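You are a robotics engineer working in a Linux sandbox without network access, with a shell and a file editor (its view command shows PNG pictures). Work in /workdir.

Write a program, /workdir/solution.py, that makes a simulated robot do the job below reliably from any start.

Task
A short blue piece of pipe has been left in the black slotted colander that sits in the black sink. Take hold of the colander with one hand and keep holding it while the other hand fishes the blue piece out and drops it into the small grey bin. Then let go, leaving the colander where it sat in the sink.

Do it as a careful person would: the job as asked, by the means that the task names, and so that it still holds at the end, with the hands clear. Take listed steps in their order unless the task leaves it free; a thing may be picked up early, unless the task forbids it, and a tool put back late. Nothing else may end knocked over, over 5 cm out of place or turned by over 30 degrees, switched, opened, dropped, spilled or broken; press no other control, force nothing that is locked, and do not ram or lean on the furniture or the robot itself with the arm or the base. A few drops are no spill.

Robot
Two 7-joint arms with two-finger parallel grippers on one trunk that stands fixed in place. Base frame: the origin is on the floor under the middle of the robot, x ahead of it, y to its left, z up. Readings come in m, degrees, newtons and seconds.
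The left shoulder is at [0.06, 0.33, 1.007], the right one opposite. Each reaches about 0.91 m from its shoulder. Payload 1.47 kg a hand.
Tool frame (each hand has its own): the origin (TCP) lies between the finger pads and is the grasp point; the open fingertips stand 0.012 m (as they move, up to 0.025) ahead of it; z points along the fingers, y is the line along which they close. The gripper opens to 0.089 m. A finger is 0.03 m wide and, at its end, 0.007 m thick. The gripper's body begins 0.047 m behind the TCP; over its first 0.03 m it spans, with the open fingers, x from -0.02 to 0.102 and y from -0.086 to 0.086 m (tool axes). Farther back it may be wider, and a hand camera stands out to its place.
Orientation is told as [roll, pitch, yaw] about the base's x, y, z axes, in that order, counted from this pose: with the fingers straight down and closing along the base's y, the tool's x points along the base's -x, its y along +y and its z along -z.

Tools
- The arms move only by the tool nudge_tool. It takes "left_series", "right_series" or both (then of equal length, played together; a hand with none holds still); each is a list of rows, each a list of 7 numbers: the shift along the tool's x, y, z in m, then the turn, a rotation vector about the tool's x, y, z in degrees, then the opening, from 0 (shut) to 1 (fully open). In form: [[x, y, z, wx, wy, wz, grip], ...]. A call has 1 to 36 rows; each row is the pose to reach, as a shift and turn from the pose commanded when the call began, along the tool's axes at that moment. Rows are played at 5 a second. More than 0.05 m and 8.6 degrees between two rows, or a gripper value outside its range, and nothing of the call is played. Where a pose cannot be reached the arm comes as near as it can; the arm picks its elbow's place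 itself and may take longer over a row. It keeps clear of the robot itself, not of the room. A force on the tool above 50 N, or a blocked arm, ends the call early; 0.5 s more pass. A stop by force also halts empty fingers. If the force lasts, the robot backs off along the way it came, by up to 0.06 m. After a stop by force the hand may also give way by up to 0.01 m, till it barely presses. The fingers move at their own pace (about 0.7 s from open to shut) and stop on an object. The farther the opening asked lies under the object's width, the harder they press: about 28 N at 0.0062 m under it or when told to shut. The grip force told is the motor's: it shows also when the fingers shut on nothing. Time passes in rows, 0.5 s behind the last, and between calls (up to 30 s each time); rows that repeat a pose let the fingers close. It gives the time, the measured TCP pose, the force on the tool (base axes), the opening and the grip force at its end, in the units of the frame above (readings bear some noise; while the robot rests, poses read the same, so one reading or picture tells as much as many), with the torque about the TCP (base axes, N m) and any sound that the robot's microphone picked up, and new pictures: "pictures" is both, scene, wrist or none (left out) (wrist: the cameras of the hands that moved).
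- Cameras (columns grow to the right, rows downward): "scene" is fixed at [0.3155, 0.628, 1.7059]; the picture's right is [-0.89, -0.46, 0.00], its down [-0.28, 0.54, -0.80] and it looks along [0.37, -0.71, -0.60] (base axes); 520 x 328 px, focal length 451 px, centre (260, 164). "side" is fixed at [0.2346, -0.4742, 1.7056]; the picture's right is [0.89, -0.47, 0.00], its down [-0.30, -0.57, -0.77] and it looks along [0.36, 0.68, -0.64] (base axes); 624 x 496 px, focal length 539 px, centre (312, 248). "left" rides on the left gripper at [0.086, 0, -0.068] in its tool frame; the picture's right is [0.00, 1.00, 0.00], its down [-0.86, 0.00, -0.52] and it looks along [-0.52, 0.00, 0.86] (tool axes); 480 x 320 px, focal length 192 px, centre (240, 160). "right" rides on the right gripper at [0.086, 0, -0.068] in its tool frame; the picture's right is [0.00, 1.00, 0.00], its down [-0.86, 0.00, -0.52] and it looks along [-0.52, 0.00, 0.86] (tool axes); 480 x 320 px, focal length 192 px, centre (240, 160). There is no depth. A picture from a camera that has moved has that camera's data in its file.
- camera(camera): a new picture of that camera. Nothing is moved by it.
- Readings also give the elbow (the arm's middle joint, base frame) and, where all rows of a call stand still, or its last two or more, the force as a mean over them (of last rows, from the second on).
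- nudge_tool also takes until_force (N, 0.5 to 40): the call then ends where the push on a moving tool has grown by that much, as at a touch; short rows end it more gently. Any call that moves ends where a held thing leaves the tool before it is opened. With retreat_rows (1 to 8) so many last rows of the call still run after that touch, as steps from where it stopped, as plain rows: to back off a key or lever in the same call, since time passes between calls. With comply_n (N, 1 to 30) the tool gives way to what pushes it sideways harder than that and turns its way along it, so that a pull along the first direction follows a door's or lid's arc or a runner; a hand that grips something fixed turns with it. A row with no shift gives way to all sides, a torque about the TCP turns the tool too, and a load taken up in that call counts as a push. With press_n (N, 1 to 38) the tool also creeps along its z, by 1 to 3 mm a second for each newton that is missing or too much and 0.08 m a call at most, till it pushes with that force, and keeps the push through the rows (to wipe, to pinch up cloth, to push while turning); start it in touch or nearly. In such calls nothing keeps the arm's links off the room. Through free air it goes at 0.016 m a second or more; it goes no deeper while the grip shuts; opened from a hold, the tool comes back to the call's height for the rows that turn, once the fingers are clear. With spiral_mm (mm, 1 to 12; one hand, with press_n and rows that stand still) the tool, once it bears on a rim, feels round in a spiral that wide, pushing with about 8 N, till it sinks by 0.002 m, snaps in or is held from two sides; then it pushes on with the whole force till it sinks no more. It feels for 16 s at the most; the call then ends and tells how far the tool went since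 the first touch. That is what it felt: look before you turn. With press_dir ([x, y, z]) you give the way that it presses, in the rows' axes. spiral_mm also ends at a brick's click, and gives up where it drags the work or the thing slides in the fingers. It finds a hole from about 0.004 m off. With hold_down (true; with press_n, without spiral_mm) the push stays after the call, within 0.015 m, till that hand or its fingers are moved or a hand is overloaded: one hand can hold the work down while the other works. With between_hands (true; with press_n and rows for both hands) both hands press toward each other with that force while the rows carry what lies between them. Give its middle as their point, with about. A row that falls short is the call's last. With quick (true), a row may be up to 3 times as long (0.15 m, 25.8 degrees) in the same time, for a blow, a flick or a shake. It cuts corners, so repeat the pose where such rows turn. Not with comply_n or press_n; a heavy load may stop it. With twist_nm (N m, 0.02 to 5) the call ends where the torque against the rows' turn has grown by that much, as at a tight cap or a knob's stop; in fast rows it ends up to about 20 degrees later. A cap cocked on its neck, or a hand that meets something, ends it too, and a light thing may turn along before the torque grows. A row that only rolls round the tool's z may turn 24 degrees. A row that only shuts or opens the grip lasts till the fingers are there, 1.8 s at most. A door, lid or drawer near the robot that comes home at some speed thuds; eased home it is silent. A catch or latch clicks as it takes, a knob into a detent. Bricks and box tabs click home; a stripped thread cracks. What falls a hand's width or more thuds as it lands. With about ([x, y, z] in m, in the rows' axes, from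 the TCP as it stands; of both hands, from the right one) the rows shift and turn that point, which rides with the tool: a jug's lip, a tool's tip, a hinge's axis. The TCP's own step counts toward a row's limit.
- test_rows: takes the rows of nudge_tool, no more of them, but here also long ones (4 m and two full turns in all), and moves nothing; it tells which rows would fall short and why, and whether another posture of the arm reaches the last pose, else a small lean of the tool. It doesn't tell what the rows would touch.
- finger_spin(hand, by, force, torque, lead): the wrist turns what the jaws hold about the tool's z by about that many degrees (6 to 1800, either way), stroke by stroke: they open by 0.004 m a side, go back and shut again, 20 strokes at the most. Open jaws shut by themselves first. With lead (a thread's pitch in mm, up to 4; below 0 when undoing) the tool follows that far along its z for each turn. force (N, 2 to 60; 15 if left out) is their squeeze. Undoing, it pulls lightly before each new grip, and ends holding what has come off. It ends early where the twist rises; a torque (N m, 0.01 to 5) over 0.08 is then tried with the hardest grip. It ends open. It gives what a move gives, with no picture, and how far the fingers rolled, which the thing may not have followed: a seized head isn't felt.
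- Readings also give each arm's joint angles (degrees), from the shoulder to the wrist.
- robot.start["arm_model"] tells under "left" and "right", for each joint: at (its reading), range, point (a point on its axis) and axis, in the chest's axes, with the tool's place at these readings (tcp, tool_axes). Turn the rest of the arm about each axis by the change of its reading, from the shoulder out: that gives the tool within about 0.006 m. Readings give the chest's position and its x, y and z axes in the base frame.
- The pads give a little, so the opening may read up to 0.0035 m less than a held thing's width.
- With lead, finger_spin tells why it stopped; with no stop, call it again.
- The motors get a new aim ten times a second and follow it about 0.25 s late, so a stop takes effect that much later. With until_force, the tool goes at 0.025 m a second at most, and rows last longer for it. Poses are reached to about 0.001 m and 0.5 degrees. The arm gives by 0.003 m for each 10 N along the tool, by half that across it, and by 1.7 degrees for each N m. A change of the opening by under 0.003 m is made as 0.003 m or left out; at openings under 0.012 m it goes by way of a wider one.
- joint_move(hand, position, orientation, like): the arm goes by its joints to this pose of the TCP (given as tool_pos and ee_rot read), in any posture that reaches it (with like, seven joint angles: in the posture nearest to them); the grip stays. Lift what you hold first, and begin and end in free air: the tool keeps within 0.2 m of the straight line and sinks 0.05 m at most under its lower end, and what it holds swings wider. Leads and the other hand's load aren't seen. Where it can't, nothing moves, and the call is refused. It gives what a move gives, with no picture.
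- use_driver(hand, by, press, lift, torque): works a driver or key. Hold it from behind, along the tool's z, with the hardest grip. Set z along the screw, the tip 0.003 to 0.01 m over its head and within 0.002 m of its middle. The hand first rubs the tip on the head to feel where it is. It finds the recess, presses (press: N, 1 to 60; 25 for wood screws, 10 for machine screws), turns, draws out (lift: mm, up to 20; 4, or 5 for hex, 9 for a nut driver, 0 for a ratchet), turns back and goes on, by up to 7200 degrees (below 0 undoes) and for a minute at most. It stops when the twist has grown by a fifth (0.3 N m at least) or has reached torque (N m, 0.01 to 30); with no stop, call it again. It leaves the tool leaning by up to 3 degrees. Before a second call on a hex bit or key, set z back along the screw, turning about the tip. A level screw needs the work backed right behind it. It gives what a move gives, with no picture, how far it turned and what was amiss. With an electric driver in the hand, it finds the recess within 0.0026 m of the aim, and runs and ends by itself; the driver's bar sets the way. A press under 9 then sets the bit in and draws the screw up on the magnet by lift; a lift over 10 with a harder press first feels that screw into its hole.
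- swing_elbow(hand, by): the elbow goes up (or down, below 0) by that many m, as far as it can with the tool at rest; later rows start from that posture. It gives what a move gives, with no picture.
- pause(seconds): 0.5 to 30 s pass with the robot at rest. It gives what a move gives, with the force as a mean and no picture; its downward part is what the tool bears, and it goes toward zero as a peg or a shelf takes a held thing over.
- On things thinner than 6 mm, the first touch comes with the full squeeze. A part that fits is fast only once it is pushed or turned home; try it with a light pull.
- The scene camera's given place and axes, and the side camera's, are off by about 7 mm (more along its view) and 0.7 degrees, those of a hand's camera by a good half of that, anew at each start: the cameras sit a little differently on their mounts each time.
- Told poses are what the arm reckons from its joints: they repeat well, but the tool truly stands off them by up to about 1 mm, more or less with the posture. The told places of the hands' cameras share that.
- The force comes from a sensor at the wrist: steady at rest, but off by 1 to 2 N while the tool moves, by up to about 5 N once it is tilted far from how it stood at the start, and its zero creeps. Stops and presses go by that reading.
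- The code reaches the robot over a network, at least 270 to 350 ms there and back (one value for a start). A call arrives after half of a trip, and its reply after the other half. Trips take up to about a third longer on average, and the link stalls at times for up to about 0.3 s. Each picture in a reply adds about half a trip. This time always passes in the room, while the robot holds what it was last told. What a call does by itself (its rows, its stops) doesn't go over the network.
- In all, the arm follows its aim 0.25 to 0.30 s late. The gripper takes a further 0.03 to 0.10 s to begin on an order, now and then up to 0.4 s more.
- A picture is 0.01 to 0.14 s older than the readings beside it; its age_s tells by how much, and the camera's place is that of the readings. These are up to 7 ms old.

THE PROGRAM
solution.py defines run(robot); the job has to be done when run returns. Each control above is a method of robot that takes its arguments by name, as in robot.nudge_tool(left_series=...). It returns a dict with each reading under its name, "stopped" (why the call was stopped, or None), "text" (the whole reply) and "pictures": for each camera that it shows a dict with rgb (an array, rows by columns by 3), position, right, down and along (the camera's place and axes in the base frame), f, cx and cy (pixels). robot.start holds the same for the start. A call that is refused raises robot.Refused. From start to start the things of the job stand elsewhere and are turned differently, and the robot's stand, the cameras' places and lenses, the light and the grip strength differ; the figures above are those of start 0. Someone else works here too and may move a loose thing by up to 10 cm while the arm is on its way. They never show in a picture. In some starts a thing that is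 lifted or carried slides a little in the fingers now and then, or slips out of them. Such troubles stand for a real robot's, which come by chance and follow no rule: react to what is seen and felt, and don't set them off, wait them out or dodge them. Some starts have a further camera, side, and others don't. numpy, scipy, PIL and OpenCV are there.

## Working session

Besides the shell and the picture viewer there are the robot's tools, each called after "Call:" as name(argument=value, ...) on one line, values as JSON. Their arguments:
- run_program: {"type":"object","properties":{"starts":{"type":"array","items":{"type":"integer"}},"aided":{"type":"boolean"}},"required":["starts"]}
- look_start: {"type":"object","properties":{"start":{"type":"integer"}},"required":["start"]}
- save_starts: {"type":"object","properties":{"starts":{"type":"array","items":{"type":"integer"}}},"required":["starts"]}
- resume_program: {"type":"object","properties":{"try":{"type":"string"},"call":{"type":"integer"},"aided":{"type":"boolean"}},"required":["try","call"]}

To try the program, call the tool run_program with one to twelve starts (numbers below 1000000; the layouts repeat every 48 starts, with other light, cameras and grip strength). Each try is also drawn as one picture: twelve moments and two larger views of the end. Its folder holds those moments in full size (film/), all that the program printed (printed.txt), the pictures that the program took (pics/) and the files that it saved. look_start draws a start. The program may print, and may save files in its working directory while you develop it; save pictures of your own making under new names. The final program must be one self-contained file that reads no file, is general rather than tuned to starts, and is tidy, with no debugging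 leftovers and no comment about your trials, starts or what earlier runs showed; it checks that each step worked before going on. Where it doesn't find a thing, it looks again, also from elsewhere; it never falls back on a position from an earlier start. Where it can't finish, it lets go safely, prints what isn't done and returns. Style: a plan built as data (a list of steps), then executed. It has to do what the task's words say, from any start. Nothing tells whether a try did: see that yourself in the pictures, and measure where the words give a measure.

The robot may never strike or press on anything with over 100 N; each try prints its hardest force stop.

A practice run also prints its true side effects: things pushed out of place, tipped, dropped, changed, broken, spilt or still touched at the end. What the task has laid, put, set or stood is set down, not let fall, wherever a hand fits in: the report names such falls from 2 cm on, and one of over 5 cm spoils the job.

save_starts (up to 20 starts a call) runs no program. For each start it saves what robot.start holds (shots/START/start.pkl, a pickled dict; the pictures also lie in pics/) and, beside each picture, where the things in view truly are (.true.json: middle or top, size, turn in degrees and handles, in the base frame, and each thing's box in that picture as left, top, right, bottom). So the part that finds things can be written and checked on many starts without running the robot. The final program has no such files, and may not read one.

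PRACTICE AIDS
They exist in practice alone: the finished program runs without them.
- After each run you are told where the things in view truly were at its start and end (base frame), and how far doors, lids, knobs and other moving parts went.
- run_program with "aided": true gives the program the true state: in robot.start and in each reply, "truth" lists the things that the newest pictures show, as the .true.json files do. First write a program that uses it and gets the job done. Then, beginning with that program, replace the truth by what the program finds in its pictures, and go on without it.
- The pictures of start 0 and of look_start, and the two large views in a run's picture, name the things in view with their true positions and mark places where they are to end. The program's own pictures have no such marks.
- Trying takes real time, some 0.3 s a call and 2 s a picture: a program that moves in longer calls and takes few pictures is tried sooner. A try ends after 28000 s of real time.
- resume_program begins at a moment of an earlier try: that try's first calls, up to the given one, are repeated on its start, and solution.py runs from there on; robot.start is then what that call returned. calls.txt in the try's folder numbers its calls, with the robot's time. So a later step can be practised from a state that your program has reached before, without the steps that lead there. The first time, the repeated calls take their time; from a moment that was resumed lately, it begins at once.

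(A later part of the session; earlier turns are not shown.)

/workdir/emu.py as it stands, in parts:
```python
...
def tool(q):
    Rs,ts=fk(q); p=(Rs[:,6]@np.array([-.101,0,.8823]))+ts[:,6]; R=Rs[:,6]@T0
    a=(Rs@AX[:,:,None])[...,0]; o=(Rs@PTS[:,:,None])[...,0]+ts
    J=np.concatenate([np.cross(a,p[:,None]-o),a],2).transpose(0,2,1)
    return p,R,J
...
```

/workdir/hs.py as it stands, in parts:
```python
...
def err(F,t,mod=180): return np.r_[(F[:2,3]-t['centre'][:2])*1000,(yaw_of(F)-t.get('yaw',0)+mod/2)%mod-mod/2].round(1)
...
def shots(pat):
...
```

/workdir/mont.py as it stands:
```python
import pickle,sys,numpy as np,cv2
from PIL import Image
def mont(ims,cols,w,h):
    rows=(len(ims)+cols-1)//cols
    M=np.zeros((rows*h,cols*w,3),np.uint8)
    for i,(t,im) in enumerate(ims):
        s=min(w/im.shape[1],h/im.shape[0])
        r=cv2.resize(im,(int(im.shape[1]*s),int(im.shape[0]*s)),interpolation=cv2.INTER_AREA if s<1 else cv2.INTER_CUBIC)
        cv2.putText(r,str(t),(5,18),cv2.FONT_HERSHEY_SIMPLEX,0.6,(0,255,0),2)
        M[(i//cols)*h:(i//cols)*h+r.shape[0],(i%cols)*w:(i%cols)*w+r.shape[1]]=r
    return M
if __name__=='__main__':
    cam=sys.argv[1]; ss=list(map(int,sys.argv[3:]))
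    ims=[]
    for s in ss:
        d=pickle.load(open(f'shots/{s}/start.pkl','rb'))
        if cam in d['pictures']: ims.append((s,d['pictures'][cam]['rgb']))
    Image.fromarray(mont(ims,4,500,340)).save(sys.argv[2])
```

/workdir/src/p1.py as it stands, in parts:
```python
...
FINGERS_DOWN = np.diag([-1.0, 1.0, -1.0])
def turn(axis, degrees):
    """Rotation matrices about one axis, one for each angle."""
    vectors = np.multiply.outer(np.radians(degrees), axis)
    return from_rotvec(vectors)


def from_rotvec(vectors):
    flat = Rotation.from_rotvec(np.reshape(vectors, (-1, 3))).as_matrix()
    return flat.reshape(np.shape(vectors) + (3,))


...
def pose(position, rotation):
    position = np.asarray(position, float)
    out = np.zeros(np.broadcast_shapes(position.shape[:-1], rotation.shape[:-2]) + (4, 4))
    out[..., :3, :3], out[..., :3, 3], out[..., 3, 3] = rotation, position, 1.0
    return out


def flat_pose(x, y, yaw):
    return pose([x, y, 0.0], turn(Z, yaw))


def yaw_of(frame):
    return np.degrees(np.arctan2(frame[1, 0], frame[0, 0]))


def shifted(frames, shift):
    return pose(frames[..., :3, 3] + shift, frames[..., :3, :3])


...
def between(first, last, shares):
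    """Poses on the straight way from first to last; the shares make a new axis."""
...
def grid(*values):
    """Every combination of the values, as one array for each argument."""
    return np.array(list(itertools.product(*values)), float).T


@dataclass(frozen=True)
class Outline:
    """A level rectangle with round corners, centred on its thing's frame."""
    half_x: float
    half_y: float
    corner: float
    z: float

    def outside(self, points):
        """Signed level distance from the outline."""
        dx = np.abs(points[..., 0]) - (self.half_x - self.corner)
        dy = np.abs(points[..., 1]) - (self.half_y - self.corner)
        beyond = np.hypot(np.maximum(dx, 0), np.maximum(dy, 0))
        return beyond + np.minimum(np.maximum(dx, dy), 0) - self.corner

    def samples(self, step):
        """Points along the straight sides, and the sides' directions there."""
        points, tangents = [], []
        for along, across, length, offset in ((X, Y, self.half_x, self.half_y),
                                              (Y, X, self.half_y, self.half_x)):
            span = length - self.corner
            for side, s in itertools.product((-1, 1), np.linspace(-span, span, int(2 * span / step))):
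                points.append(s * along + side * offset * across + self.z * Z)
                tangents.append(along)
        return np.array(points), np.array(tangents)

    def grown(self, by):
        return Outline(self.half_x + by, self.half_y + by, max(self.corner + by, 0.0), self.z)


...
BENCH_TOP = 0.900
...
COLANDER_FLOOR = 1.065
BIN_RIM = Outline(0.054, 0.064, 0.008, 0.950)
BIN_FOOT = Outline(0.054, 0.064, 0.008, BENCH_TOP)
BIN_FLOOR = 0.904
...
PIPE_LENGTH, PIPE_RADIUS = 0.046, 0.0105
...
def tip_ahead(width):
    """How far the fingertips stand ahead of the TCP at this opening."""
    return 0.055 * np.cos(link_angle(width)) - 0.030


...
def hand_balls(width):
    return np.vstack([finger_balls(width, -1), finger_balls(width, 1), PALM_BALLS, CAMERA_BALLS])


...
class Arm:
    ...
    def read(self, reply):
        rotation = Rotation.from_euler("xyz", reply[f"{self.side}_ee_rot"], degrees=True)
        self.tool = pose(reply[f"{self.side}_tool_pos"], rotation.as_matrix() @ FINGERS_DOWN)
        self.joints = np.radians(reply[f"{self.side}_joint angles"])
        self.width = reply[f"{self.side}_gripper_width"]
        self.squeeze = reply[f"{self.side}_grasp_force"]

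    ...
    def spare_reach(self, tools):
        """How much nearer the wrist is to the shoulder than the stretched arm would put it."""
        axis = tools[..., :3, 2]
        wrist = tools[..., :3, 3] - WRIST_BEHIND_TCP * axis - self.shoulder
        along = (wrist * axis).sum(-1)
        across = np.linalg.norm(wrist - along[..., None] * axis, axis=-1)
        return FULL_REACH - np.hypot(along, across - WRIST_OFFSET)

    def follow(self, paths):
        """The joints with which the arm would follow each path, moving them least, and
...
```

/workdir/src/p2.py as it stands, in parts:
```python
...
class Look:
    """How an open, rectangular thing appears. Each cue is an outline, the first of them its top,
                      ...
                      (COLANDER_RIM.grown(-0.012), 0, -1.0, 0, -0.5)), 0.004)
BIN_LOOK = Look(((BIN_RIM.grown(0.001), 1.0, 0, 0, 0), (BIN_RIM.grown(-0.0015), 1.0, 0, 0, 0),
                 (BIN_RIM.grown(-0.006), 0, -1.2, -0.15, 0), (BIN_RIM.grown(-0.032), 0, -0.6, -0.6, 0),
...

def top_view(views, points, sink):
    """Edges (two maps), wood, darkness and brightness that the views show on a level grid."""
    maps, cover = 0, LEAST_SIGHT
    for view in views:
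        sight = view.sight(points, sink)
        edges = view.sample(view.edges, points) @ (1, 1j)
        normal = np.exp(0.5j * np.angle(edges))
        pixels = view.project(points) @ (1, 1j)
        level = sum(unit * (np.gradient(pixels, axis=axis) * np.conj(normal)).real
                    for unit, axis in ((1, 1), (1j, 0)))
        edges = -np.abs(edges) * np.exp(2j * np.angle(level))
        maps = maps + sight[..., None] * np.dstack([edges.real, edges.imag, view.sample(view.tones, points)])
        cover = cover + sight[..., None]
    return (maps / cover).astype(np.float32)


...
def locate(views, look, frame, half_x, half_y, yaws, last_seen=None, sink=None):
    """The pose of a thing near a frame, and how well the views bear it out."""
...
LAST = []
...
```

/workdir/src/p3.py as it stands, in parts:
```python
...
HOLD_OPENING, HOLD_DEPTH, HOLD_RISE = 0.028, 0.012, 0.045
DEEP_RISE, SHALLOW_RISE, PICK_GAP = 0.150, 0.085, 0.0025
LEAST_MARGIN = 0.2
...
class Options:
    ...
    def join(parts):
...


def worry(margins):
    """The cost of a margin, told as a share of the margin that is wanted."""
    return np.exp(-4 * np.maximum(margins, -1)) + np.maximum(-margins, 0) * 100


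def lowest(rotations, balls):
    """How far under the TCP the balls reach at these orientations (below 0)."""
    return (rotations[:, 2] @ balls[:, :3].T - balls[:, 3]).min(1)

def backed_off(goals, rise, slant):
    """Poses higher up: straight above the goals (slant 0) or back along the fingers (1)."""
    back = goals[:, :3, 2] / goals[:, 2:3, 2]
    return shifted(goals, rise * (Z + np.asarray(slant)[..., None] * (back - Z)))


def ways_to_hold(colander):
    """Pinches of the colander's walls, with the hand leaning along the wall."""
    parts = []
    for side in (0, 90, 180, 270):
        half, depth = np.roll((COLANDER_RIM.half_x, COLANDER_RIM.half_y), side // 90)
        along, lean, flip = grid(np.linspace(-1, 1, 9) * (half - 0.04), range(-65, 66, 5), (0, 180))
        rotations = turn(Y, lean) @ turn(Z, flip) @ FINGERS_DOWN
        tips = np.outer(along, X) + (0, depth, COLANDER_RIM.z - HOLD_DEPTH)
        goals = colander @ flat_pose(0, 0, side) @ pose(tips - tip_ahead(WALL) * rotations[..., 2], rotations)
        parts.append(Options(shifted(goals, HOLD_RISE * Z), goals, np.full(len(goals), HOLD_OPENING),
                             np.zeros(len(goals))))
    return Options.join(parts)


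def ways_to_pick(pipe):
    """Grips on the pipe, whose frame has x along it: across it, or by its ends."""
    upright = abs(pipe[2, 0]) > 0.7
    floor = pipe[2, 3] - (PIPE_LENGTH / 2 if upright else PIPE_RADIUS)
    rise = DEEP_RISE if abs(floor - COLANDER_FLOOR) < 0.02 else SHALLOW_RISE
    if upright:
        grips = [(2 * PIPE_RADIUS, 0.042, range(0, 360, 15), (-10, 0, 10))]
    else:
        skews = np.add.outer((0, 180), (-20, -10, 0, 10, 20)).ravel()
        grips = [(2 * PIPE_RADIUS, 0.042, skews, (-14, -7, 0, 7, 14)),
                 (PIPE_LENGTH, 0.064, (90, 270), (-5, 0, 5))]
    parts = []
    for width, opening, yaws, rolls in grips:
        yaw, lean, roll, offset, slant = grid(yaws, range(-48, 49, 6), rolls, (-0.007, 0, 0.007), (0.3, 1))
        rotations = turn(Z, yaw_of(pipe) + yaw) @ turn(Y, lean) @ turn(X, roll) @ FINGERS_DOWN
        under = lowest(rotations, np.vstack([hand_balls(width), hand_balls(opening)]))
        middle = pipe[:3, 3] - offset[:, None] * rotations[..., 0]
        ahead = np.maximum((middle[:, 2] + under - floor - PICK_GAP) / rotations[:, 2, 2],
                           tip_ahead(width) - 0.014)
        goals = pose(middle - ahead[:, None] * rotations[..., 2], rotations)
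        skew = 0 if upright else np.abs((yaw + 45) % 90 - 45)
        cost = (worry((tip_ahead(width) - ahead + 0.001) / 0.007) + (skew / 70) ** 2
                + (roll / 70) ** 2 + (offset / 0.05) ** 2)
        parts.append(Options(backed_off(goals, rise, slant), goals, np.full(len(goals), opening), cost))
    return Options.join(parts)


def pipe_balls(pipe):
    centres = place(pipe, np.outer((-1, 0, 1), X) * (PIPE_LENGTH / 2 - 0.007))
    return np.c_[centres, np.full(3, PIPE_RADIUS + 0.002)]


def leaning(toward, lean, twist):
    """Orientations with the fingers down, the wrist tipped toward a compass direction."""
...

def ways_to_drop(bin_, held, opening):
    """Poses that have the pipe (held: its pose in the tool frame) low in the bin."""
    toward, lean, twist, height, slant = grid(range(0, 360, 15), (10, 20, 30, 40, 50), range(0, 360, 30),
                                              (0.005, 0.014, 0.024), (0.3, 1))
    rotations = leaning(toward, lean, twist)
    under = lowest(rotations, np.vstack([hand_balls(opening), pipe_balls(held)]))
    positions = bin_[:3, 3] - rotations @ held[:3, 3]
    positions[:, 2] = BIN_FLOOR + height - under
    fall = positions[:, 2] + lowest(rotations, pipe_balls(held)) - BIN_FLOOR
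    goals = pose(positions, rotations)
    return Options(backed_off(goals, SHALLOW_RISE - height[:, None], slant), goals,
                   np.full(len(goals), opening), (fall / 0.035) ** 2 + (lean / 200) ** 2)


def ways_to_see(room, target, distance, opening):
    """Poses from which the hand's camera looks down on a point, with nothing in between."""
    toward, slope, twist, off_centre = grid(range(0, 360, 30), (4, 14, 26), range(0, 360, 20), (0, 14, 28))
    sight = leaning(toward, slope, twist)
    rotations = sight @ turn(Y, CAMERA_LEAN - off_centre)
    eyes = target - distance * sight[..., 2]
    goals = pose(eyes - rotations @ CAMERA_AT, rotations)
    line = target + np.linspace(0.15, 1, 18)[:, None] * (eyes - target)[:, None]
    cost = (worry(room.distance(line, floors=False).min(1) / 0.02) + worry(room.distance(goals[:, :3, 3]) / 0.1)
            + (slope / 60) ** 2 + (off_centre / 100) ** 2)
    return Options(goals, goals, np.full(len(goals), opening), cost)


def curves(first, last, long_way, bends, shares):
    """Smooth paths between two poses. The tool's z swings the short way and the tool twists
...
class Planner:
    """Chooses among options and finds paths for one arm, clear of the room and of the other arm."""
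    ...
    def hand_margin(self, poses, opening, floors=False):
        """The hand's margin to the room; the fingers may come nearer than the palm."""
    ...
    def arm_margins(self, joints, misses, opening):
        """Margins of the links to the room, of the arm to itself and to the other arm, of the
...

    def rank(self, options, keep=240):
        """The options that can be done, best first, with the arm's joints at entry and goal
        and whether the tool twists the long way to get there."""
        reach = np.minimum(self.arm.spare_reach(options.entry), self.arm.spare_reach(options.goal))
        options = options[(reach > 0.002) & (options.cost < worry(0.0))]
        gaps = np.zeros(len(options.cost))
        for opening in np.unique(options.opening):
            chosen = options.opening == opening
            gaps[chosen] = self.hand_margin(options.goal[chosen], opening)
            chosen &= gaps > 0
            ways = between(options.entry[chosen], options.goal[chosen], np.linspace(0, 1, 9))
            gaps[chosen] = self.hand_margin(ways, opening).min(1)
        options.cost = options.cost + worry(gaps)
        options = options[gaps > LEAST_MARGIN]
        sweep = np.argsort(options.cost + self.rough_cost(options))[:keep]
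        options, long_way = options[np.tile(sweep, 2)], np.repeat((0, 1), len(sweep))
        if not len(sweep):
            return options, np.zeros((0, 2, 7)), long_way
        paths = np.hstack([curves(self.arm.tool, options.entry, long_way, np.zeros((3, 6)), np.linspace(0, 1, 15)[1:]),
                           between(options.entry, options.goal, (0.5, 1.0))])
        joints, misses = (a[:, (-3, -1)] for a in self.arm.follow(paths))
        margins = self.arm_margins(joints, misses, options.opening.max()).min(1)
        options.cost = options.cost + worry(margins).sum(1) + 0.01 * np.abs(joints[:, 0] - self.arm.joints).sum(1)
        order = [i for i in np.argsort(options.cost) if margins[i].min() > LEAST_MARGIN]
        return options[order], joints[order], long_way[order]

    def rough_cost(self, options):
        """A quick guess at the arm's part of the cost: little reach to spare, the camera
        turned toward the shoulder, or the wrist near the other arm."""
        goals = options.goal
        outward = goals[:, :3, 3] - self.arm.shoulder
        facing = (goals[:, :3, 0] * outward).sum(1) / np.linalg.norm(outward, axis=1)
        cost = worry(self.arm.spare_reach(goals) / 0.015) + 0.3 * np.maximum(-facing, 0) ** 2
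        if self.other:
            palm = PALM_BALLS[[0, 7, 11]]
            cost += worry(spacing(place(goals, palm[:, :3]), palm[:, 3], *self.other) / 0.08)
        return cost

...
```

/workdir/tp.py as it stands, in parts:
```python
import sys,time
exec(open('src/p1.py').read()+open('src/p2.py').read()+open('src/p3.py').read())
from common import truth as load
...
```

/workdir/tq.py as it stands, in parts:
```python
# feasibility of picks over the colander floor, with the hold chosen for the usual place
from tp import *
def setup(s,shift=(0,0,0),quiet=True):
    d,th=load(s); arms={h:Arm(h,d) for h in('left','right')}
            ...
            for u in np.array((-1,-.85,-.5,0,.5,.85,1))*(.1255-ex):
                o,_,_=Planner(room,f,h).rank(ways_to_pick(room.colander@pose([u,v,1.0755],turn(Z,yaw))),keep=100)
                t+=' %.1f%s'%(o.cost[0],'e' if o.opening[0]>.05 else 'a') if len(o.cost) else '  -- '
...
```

View /workdir/view/b1.png

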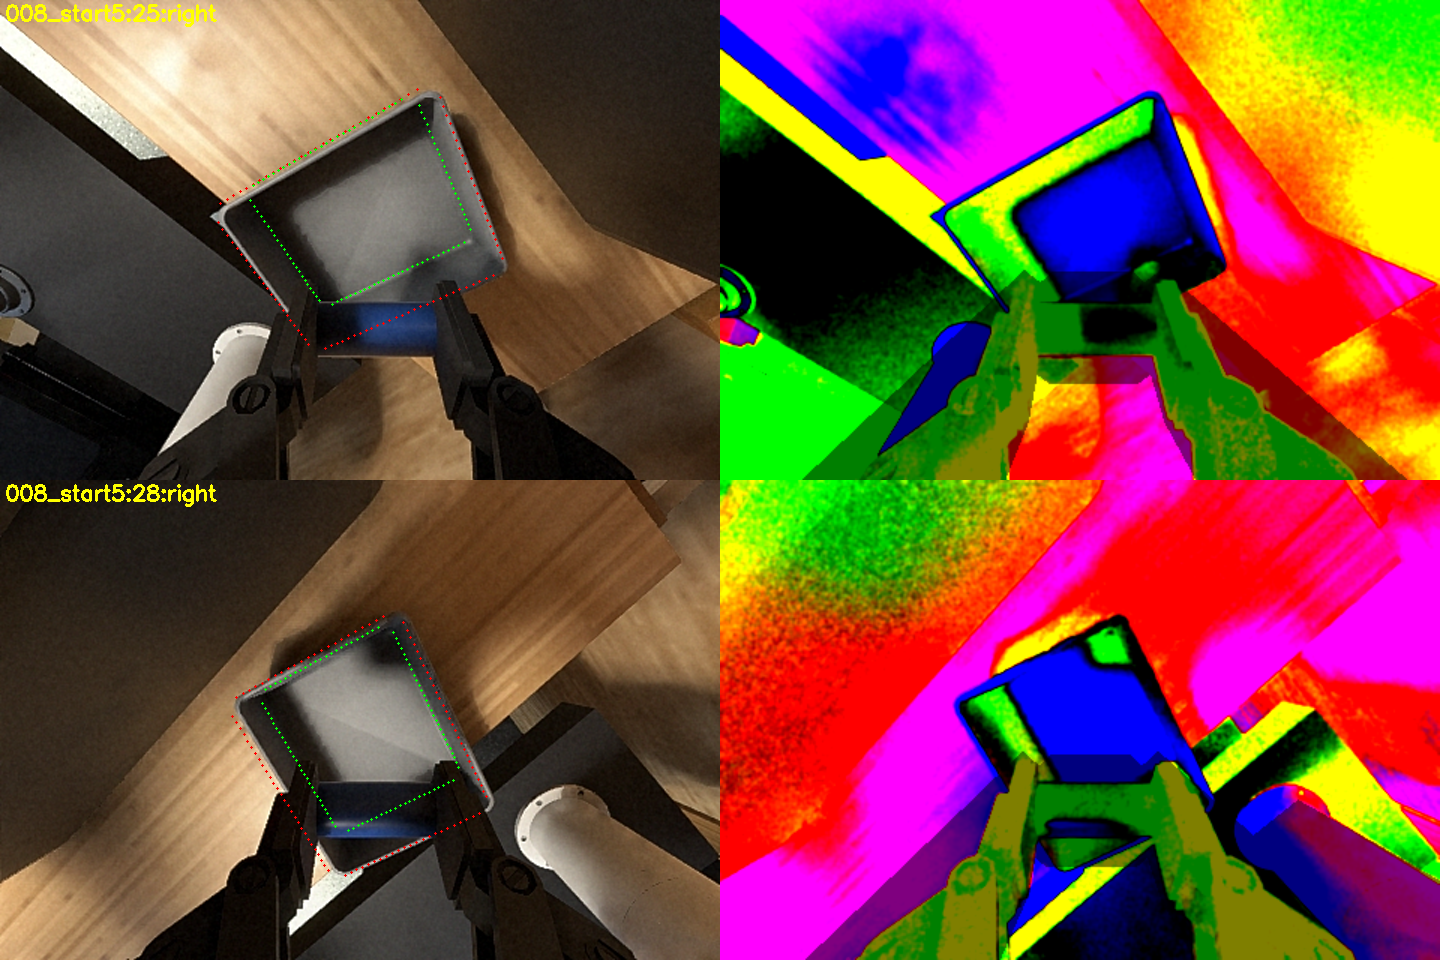

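```bash
cd /workdir && cat > t5.py <<'EOF'
# compare bin cue sets on the logged close-ups
from hs import *
D=[]
for tag,job,c,mk,th,rgb in shots(sys.argv[1]):
    a=job.arms.get(c)
    if a is None or a.tool[2,3]>1.09 or int(tag.split(':')[1])<5: continue
    if D and D[-1][0].split(':')[0]==tag.split(':')[0] and np.allclose(D[-1][4],a.tool,atol=2e-4): continue
    D.append((tag,mk(),job.room.sink,th['parts bin'],a.tool.copy()))
R,F=BIN_RIM,BIN_FOOT.grown(-.004)
E=((R.grown(.001),1,0,0,0),(R.grown(-.0015),1,0,0,0))
sets={
'old':E+((R.grown(-.008),0,-1.2,-.15,0),(R.grown(-.032),0,-.6,-.6,0),(R.grown(.009),0,.7,0,0)),
'a':E+((R.grown(-.007),0,-1.0,0,0),(R.grown(-.032),0,-.6,-.6,0),(R.grown(.008),0,.45,0,0),(F.grown(-.008),0,-.6,0,0),(F.grown(.010),0,.35,0,0)),
'b':E+((R.grown(-.007),0,-.8,0,0),(R.grown(-.032),0,-.8,-.5,0),(R.grown(.008),0,.45,0,0),(F,.4,0,0,0),(F.grown(.010),0,.35,0,0)),
'c':E+((R.grown(-.007),0,-.8,0,0),(R.grown(-.032),0,-.8,-.5,0),(R.grown(.008),0,.45,0,0),(R,0,-.5,-.3,0),(F.grown(.010),0,.35,0,0)),
}
for tag,v,sink,t,_ in D:
    o=[]
    for n,c in sets.items():
        f,s=locate([v],Look(c,.004),sink@flat_pose(.04,.25,0),.36,.12,range(0,180,6),None,sink); e=err(f,t)
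        o.append('%s %.2f/%.2f %4.1f %5.1f'%(n,s,LAST[1][0],np.hypot(*e[:2]),e[2]))
    print(' | '.join(o),tag)
EOF
python t5.py 'runs/00[78]*'
```

```text
old 1.13/0.67  2.6   0.4 | a 1.03/0.69  2.5   0.4 | b 1.15/0.70  2.7   0.4 | c 1.03/0.60  2.6   0.4 007_start29:29:right
old 1.40/0.70  2.6   0.3 | a 1.28/0.68  2.6   0.0 | b 1.41/0.80  2.7   0.1 | c 1.28/0.65  2.2   0.1 007_start29:35:right
old 1.21/1.08 12.3   0.3 | a 1.14/0.92  2.1  -0.5 | b 1.30/1.25  2.1  -0.2 | c 1.20/1.15  2.1  -0.2 008_start0:27:left
old 1.30/1.03  2.1  -0.3 | a 1.28/0.90  2.1  -0.2 | b 1.45/1.09  2.0  -0.1 | c 1.33/1.00  2.1  -0.3 008_start0:33:left
old 1.17/0.96  2.6  -0.3 | a 1.17/0.89  2.6  -0.2 | b 1.24/0.98  2.3  -0.1 | c 1.18/0.86  1.9  -0.3 008_start1:28:right
old 1.62/1.11  2.4  -0.2 | a 1.64/0.94  2.5  -0.2 | b 1.66/1.13  2.2  -0.1 | c 1.55/0.93  1.7  -0.4 008_start1:34:right
old 1.43/0.77  1.1   1.0 | a 1.47/0.81  1.0  -0.3 | b 1.53/0.89  0.6   0.1 | c 1.42/0.75  1.1  -0.3 008_start2:30:right
old 1.23/0.79  2.2   0.3 | a 1.31/0.82  1.7   0.1 | b 1.43/0.93  1.7   0.1 | c 1.22/0.54  1.7  -0.0 008_start2:36:right
old 1.31/1.03  2.1   0.2 | a 1.34/1.08  1.3   0.3 | b 1.50/1.19  1.9   0.6 | c 1.32/1.02  1.8   0.2 008_start4:28:right
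old 1.52/0.88  2.5  -0.0 | a 1.53/0.96  2.5   0.1 | b 1.76/1.07  2.5   0.0 | c 1.53/0.91  2.0   0.1 008_start4:34:right
old 1.45/0.98  2.7  -0.0 | a 1.31/0.93  2.7  -0.2 | b 1.46/1.04  2.3   1.0 | c 1.28/0.89  2.3   0.2 008_start40:26:left
old 1.46/0.84  2.7  -0.6 | a 1.46/0.78  2.4  -0.7 | b 1.55/0.91  2.4  -0.6 | c 1.33/0.70  2.2  -0.8 008_start40:31:left
old 1.17/0.73  1.1  -0.2 | a 1.10/0.72  0.4  -0.2 | b 1.33/0.92  0.8  -0.3 | c 1.18/0.77  0.5  -0.2 008_start44:27:left
old 1.33/0.61  0.6   0.1 | a 1.32/0.74  0.3   0.3 | b 1.50/0.88  0.4   0.1 | c 1.34/0.69  0.3   0.3 008_start44:33:left
old 1.14/0.89  4.6  -0.2 | a 1.02/0.87  4.6  -0.1 | b 1.31/0.98  4.4  -0.2 | c 1.14/0.79  4.3  -0.4 008_start5:25:right
old 1.25/0.73  3.7  -0.7 | a 1.15/0.73  3.8  -0.8 | b 1.27/0.84  3.7  -0.8 | c 1.06/0.59  3.6  -0.9 008_start5:28:right
old 1.15/0.87  4.4   0.1 | a 1.03/0.85  4.5   0.1 | b 1.33/0.96  4.3   0.0 | c 1.15/0.78  4.1  -0.1 008_start5:31:right
old 1.23/0.73  3.8  -0.9 | a 1.13/0.72  3.8  -1.0 | b 1.25/0.87  3.8  -1.0 | c 1.05/0.58  3.9  -1.0 008_start5:34:right
old 1.27/0.61  4.0  -0.1 | a 1.18/0.71  4.1   0.4 | b 1.35/0.88  4.2  -0.3 | c 1.06/0.48  4.2  -0.5 008_start5:37:right
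old 1.43/1.04  0.9  -0.0 | a 1.29/1.02  0.6   0.2 | b 1.46/1.13  0.4   0.3 | c 1.37/0.99  0.8  -0.0 008_start6:32:right
old 1.60/0.83  0.4  -0.1 | a 1.49/0.80  0.3   0.1 | b 1.65/0.96  0.4   0.1 | c 1.51/0.72  0.2   0.0 008_start6:37:right
old 2.01/0.00  0.9   0.0 | a 1.87/0.00  0.8   0.1 | b 1.99/0.00  0.9   0.2 | c 1.74/0.95  0.9   0.0 008_start7:32:right
old 1.35/1.06  2.9  -0.0 | a 1.21/0.94  2.9   0.0 | b 1.34/1.07  3.1   0.1 | c 1.24/0.95  2.6  -0.1 008_start8:26:right
old 1.62/0.80  3.0  -0.5 | a 1.49/0.81  3.1  -0.2 | b 1.67/0.89  3.1  -0.2 | c 1.48/0.74  2.6  -0.2 008_start8:31:right
```

```bash
cd /workdir && cp -r src src_bak1 && python - <<'EOF'
import re
p=open('src/p1.py').read()
p=p.replace("BIN_FOOT = Outline(0.054, 0.064, 0.008, BENCH_TOP)","BIN_FOOT = Outline(0.050, 0.060, 0.004, BENCH_TOP)")
open('src/p1.py','w').write(p)
p=open('src/p2.py').read()
a=p.index("BIN_LOOK = Look("); b=p.index("def top_view")
p=p[:a]+'''BIN_LOOK = Look(((BIN_RIM.grown(0.001), 1.0, 0, 0, 0), (BIN_RIM.grown(-0.0015), 1.0, -0.3, -0.3, 0),
                 (BIN_RIM.grown(-0.007), 0, -0.9, 0, 0), (BIN_RIM.grown(-0.032), 0, -0.6, -0.6, 0),
                 (BIN_RIM.grown(0.008), 0, 0.45, 0, 0), (BIN_FOOT.grown(-0.008), 0, -0.6, 0, 0),
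                 (BIN_FOOT.grown(0.010), 0, 0.35, 0, 0)), 0.004)


'''+p[b:]
open('src/p2.py','w').write(p)

p=open('src/p3.py').read()
a=p.index("@dataclass\nclass Options"); b=p.index("def worry")
p=p[:a]+'''@dataclass
class Options:
    """Ways to do one thing with a hand: the free pose where each straight approach begins,
    its goal, the jaws' opening on the way, and a cost."""
    entry: np.ndarray
    goal: np.ndarray
    opening: np.ndarray
    cost: np.ndarray

    def __len__(self):
        return len(self.cost)

    def __getitem__(self, index):
        return Options(self.entry[index], self.goal[index], self.opening[index], self.cost[index])

    @staticmethod
    def from_above(goals, rise, opening, cost):
        return Options(shifted(goals, np.multiply.outer(rise, Z)), goals, np.full(len(goals), opening),
                       np.zeros(len(goals)) + cost)

    @staticmethod
    def join(parts):
        return Options(*(np.concatenate([getattr(part, name) for part in parts])
                         for name in ("entry", "goal", "opening", "cost")))


'''+p[b:]
a=p.index("def backed_off"); b=p.index("def ways_to_hold")
p=p[:a]+p[b:]
p=p.replace('''        parts.append(Options(shifted(goals, HOLD_RISE * Z), goals, np.full(len(goals), HOLD_OPENING),
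                             np.zeros(len(goals))))
''','''        parts.append(Options.from_above(goals, HOLD_RISE, HOLD_OPENING, 0.0))
''')
a=p.index("def ways_to_pick"); b=p.index("def pipe_balls")
p=p[:a]+'''def ways_to_pick(pipe):
    """Grips on the pipe, whose frame has x along it: across it, or by its ends."""
    upright = abs(pipe[2, 0]) > 0.7
    floor = pipe[2, 3] - (PIPE_LENGTH / 2 if upright else PIPE_RADIUS)
    rise = DEEP_RISE if abs(floor - COLANDER_FLOOR) < 0.02 else SHALLOW_RISE
    across = np.add.outer((0, 180), (-24, -12, 0, 12, 24)).ravel()
    by_ends = np.add.outer((90, 270), (-8, 0, 8)).ravel()
    if upright:
        grips = [(2 * PIPE_RADIUS, 0.042, range(0, 360, 15), (-10, 0, 10), 0.0)]
    else:
        grips = [(2 * PIPE_RADIUS, 0.042, across, (-14, -7, 0, 7, 14), 0.0),
                 (2 * PIPE_RADIUS, 0.032, (-8, 0, 8, 172, 180, 188), (-20, -14, -7, 0, 7, 14, 20), 0.25),
                 (PIPE_LENGTH, 0.064, by_ends, (-5, 0, 5), 0.05),
                 (PIPE_LENGTH, 0.056, (90, 270), (-10, -5, 0, 5, 10), 0.3)]
    parts = []
    for width, opening, yaws, rolls, cost in grips:
        yaw, lean, roll, offset = grid(yaws, range(-54, 55, 6), rolls, (-0.012, -0.006, 0, 0.006, 0.012))
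        rotations = turn(Z, yaw_of(pipe) + yaw) @ turn(Y, lean) @ turn(X, roll) @ FINGERS_DOWN
        under = lowest(rotations, np.vstack([hand_balls(width), hand_balls(opening)]))
        middle = pipe[:3, 3] - offset[:, None] * rotations[..., 0]
        ahead = np.maximum((middle[:, 2] + under - floor - PICK_GAP) / rotations[:, 2, 2],
                           tip_ahead(width) - 0.014)
        goals = pose(middle - ahead[:, None] * rotations[..., 2], rotations)
        skew = 0 if upright else np.abs((yaw + 45) % 90 - 45)
        cost += (worry((tip_ahead(width) - ahead + 0.001) / 0.007) + (skew / 70) ** 2
                 + (roll / 70) ** 2 + (offset / 0.015) ** 4)
        parts.append(Options.from_above(goals, rise, opening, cost))
    return Options.join(parts)


'''+p[b:]
a=p.index("def ways_to_drop"); b=p.index("def ways_to_see")
p=p[:a]+'''def ways_to_drop(bin_, held, opening):
    """Poses that have the pipe (held: its pose in the tool frame) low in the bin."""
    toward, lean, twist, height = grid(range(0, 360, 15), (10, 20, 30, 40, 50), range(0, 360, 30),
                                       (0.005, 0.014, 0.024))
    rotations = leaning(toward, lean, twist)
    under = lowest(rotations, np.vstack([hand_balls(opening), pipe_balls(held)]))
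    positions = bin_[:3, 3] - rotations @ held[:3, 3]
    positions[:, 2] = BIN_FLOOR + height - under
    fall = positions[:, 2] + lowest(rotations, pipe_balls(held)) - BIN_FLOOR
    return Options.from_above(pose(positions, rotations), SHALLOW_RISE - height, opening,
                              (fall / 0.035) ** 2 + (lean / 200) ** 2)


'''+p[b:]
p=p.replace("    return Options(goals, goals, np.full(len(goals), opening), cost)","    return Options.from_above(goals, 0.0, opening, cost)")
a=p.index("    def rank(self"); b=p.index("    def rough_cost")
p=p[:a]+'''    def hand_margins(self, options, poses):
        """The least margin of each option's hand at its poses (the last axis before the pose)."""
        margins = np.zeros(poses.shape[:-3])
        for opening in np.unique(options.opening):
            chosen = options.opening == opening
            margins[chosen] = self.hand_margin(poses[chosen], opening).min(-1)
        return margins

    def with_best_entries(self, options):
        """The options with each entry moved aside, and its wrist tipped toward the shoulder,
        as far as clearance and reach call for."""
        goals = options.goal[:, None]
        rise = options.entry[:, None, 2:3, 3] - goals[..., 2:3, 3]
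        back = goals[..., :3, 2] / goals[..., 2:3, 2] - Z
        aside = np.vstack([np.zeros(3), turn(Z, np.arange(0, 360, 45)) @ X * 0.25])
        positions = goals[..., :3, 3] + rise * (Z + 0.5 * back + aside)
        axes = np.cross(Z, self.arm.shoulder - positions)
        axes /= np.linalg.norm(axes, axis=-1, keepdims=True)
        entries = pose(positions, goals[..., :3, :3])
        for _ in range(6):
            short = (self.arm.spare_reach(entries) < 0.015) & (rise[..., 0] > HOLD_RISE + 0.01)
            entries[short, :3, :3] = from_rotvec(np.radians(5) * axes[short]) @ entries[short, :3, :3]
        gaps = self.hand_margins(options, between(entries, goals, np.linspace(0, 1, 9)))
        gaps[self.arm.spare_reach(entries) < 0.002] = 0
        costs = worry(gaps) + worry(self.arm.spare_reach(entries) / 0.008) + 0.3 * (aside ** 2).sum(1)
        best = np.arange(len(options)), costs.argmin(1)
        chosen = Options(entries[best], options.goal, options.opening, options.cost + costs[best])
        return chosen[gaps[best] > LEAST_MARGIN]

    def rank(self, options, keep=240):
        """The options that can be done, best first, with the arm's joints at entry and goal
        and whether the tool twists the long way to get there."""
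        options = options[(self.arm.spare_reach(options.goal) > 0.002) & (options.cost < 1.0)]
        gaps = self.hand_margins(options, options.goal[:, None])
        order = np.argsort(options.cost + worry(gaps) + self.rough_cost(options))
        sweep = order[gaps[order] > LEAST_MARGIN][:keep]
        options = self.with_best_entries(options[sweep]) if len(sweep) else options[sweep]
        options, long_way = Options.join([options, options]), np.repeat((0, 1), len(options))
        if not len(options):
            return options, np.zeros((0, 2, 7)), long_way
        paths = np.hstack([curves(self.arm.tool, options.entry, long_way, np.zeros((3, 6)), np.linspace(0, 1, 15)[1:]),
                           between(options.entry, options.goal, (0.5, 1.0))])
        joints, misses = (a[:, (-3, -1)] for a in self.arm.follow(paths))
        margins = self.arm_margins(joints, misses, options.opening.max()).min(1)
        options.cost = options.cost + worry(margins).sum(1) + 0.01 * np.abs(joints[:, 0] - self.arm.joints).sum(1)
        order = [i for i in np.argsort(options.cost) if margins[i].min() > LEAST_MARGIN]
        return options[order], joints[order], long_way[order]

'''+p[b:]
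open('src/p3.py','w').write(p)
t=open('tq.py').read()
t=t.replace("Planner(room,f,h).rank(ways_to_pick(room.colander@pose([u,v,1.0755],turn(Z,yaw))),keep=100)","Planner(room,f,None if os.environ.get('SOLO') else h).rank(ways_to_pick(room.colander@pose([u,v,1.0755],turn(Z,yaw))),keep=60)").replace("from tp import *","from tp import *\nimport os")
open('tq.py','w').write(t)
EOF
(time python tq.py 29 1 > o1.txt 2>&1) 2>&1 | grep real & (SOLO=1 python tq.py 44 0 > o2.txt 2>&1); wait; cat o1.txt o2.txt
```

```text
real	0m33.695s
29
   see 0 n 239 cost 0.07 p[  0.7   3.8 126.7] lean 31 to 93 camdir -78 w 0.064 route 0.19 m 1.07 [1.1 2.6 1.9 2.  2.3 2.4] 0.0 [ 0  0  0 30  0 21] J [ 46.   2. -45.  77.   3.  71. -10.] t 0.3 0.5
   hold 0 n 9 cost 0.23 p[  8.6   9.8 118.5] lean 55 to -0 camdir -0 w 0.028 route 0.31 m 0.83 [1.1 2.7 0.9 2.  0.8 1.9] 0.0 [32 30 30 31 32 30] J [ 35.  34.  -3.  49.  49.  68. 117.] t 0.0 0.6
  --   --  1.4e 0.6e 1.4e  --   --   |  --  1.4a 0.7a 0.7a 0.9a  --   --   |  --   --  0.5a 0.3a 0.5a  --   --   |
  --   --  0.6e 0.3e 0.7e  --   --   | 1.4a 0.4a 0.2a 0.3a 0.4e 0.7e  --   |  --   --  0.4a 0.3a 0.4a  --   --   |
 0.5a 0.4a 0.4a 0.3e 0.4a 0.5a 0.7a  | 0.5a 0.2a 0.1a 0.2a 0.2e 0.5e 1.0a  |  --   --  0.3a 0.3a 0.4a  --   --   |
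 0.2a 0.2a 0.1a 0.1a 0.2a 0.3a 0.5a  | 0.4a 0.2a 0.1e 0.1a 0.2a 0.4a 0.9a  | 0.6e 0.3e 0.2e 0.2e 0.3e 0.6e 1.1e  |
 0.7a 0.7a 0.6e 0.2e 0.7a 0.7a 1.2a  | 1.0a 0.5a 0.1a 0.2a 0.4a 0.5a 0.9a  |  --   --  0.3a 0.2a 0.5a  --   --   |
  --   --  0.8e 0.6e 1.7e  --   --   |  --  1.5e 0.5a 0.4a 0.8a 1.3a  --   |  --   --  0.4a 0.4a 0.9a  --   --   |
  --   --  1.4e 1.1e  --   --   --   |  --   --  0.8a 0.8a 1.7a  --   --   |  --   --  0.4a 0.6a 1.1a  --   --   |
1
   see 0 n 240 cost 0.07 p[ -1.2   3.2 126.8] lean 29 to 96 camdir -92 w 0.064 route 0.19 m 1.22 [1.5 1.9 1.2 2.  3.1 2.1] 0.0 [ 0  0  0 30 24  9] J [-26.   6.  36.  72.  -5.  74.   9.] t 0.4 0.8
   hold 0 n 59 cost 0.12 p[ 12.8   6.1 118.8] lean 45 to 90 camdir 90 w 0.028 route 0.20 m 0.84 [1.8 3.  0.8 2.  1.  1.7] 0.0 [30  0  0 31 31 27] J [  51.   30.    2.   49.  -36.   73. -126.] t 0.1 0.7
  --   --  1.4e 0.6e 1.6e  --   --   |  --  1.3a 0.6a 0.7a 0.8a  --   --   |  --   --  0.5a 0.3a 0.5a  --   --   |
  --   --  0.6e 0.3e 0.7e  --   --   | 1.4a 0.4a 0.2a 0.4a 0.5e 0.8e  --   |  --   --  0.4a 0.3a 0.5a  --   --   |
 0.5a 0.4a 0.4a 0.3a 0.4a 0.6a 0.8a  | 0.5a 0.2a 0.1a 0.2a 0.3e 0.6a 1.2a  |  --   --  0.4a 0.3a 0.5a  --   --   |
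 0.2a 0.2a 0.1a 0.1a 0.2a 0.2a 0.4a  | 0.4a 0.2a 0.1e 0.1a 0.2a 0.4a 0.9a  | 0.6e 0.3e 0.2e 0.2e 0.3e 0.4e 0.9e  |
 0.7a 0.8a 0.7e 0.2e 0.6a 0.6a 1.1a  | 1.2a 0.4a 0.1a 0.1a 0.3a 0.4a 0.9a  |  --   --  0.3a 0.2a 0.6a  --   --   |
  --   --  0.8e 0.4e  --   --   --   |  --   --  0.5a 0.4a 0.6a 1.1a  --   |  --   --  0.5a 0.3a 0.8a  --   --   |
  --   --   --  0.8e  --   --   --   |  --   --  0.5a 0.5a 0.9a  --   --   |  --   --  0.6a 0.3a 1.0a  --   --   |
44
   see 0 n 130 cost 0.13 p[  4.5   2.6 126.4] lean 35 to 27 camdir -156 w 0.064 route 0.31 m 0.74 [2.1 2.9 0.7 2.  0.8 2.7] 0.0 [32  0 32 30  0 11] J [ 28.  28. -20.  45.  13.  74.  -7.] t 0.2 0.5
   hold 0 n 6 cost 0.17 p[-12.8   5.  118.3] lean 60 to 90 camdir -90 w 0.028 route 0.27 m 0.87 [1.8 2.6 0.9 2.  1.3 1.8] 0.0 [32  0 32 32 20 30] J [ 19.  34.  -4.  55.  42.  42. -47.] t 0.0 0.5
  --   --   --   --   --   --   --   |  --   --   --  1.0a 1.2a  --   --   |  --   --   --  0.8a  --   --   --   |
  --   --   --  0.8e  --   --   --   |  --   --  0.9a 0.4a 0.6a  --   --   |  --   --  1.3a 0.5a 1.2a  --   --   |
  --   --  0.6a 0.4a 1.0a 0.9a 1.2a  |  --   --  0.4a 0.2a 0.5a  --   --   |  --   --  1.0a 0.4a  --   --   --   |
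  --   --  0.3a 0.2a 0.4a 0.7a  --   |  --  1.0a 0.4a 0.2a 0.3a  --   --   |  --   --  0.5e 0.3e 0.5e  --   --   |
  --   --  0.6a 0.6a 1.6a  --   --   |  --   --  1.2a 0.5a 0.5a  --   --   |  --   --   --  1.0a  --   --   --   |
  --   --   --   --   --   --   --   |  --   --   --   --   --   --   --   |  --   --   --  0.9a  --   --   --   |
  --   --   --   --   --   --   --   |  --   --   --   --   --   --   --   |  --   --   --  1.1a  --   --   --   |
0
   see 0 n 238 cost 0.06 p[  4.8   1.3 126.5] lean 34 to 9 camdir -177 w 0.064 route 0.17 m 1.70 [1.7 2.9 1.9 2.  1.8 1.9] 0.0 [ 0  0 32 30  1 22] J [ 31.  11. -22.  68.  19.  71. -31.] t 0.3 0.7
   hold 0 n 25 cost 0.11 p[-12.8   6.1 118.8] lean 45 to 90 camdir -90 w 0.028 route 0.21 m 1.32 [2.  3.  1.3 2.  1.5 1.7] 0.0 [32  0 30 31 21 28] J [ 31.  27. -20.  56.  34.  59. -36.] t 0.0 0.7
  --   --   --  1.5e  --   --   --   |  --  1.3a 0.9a 0.6a 0.7a  --   --   |  --   --  0.9a 0.4a 0.8a  --   --   |
  --   --  0.6e 0.3e 0.5e  --   --   | 1.3a 0.5a 0.3a 0.2a 0.4a 1.3e  --   |  --   --  0.4a 0.2a 0.4a  --   --   |
 0.9a 0.5a 0.3a 0.3a 0.3a 0.4a 0.6a  | 0.8a 0.3a 0.1a 0.1a 0.2a 0.9a 1.0a  |  --   --  0.4a 0.3a 0.4a  --   --   |
 0.4a 0.2a 0.1a 0.1a 0.2a 0.3a 0.3a  | 0.8a 0.3a 0.2a 0.1a 0.1a 0.6e 0.8a  |  --  0.4e 0.3e 0.2e 0.3e 0.3e 1.0e  |
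 1.2a 0.7a 0.5a 0.3a 0.5a 0.5a 1.0a  |  --  0.7e 0.3e 0.2e 0.1a 0.6a 1.5a  |  --   --  0.8a 0.3a 1.0a  --   --   |
  --   --   --  0.6e  --   --   --   |  --   --  0.8e 0.4e 0.5a  --   --   |  --   --  0.7a 0.3a 0.7a  --   --   |
  --   --   --  1.3e  --   --   --   |  --   --   --  0.7a 1.0a  --   --   |  --   --  1.0a 0.3a 1.0a  --   --   |
```

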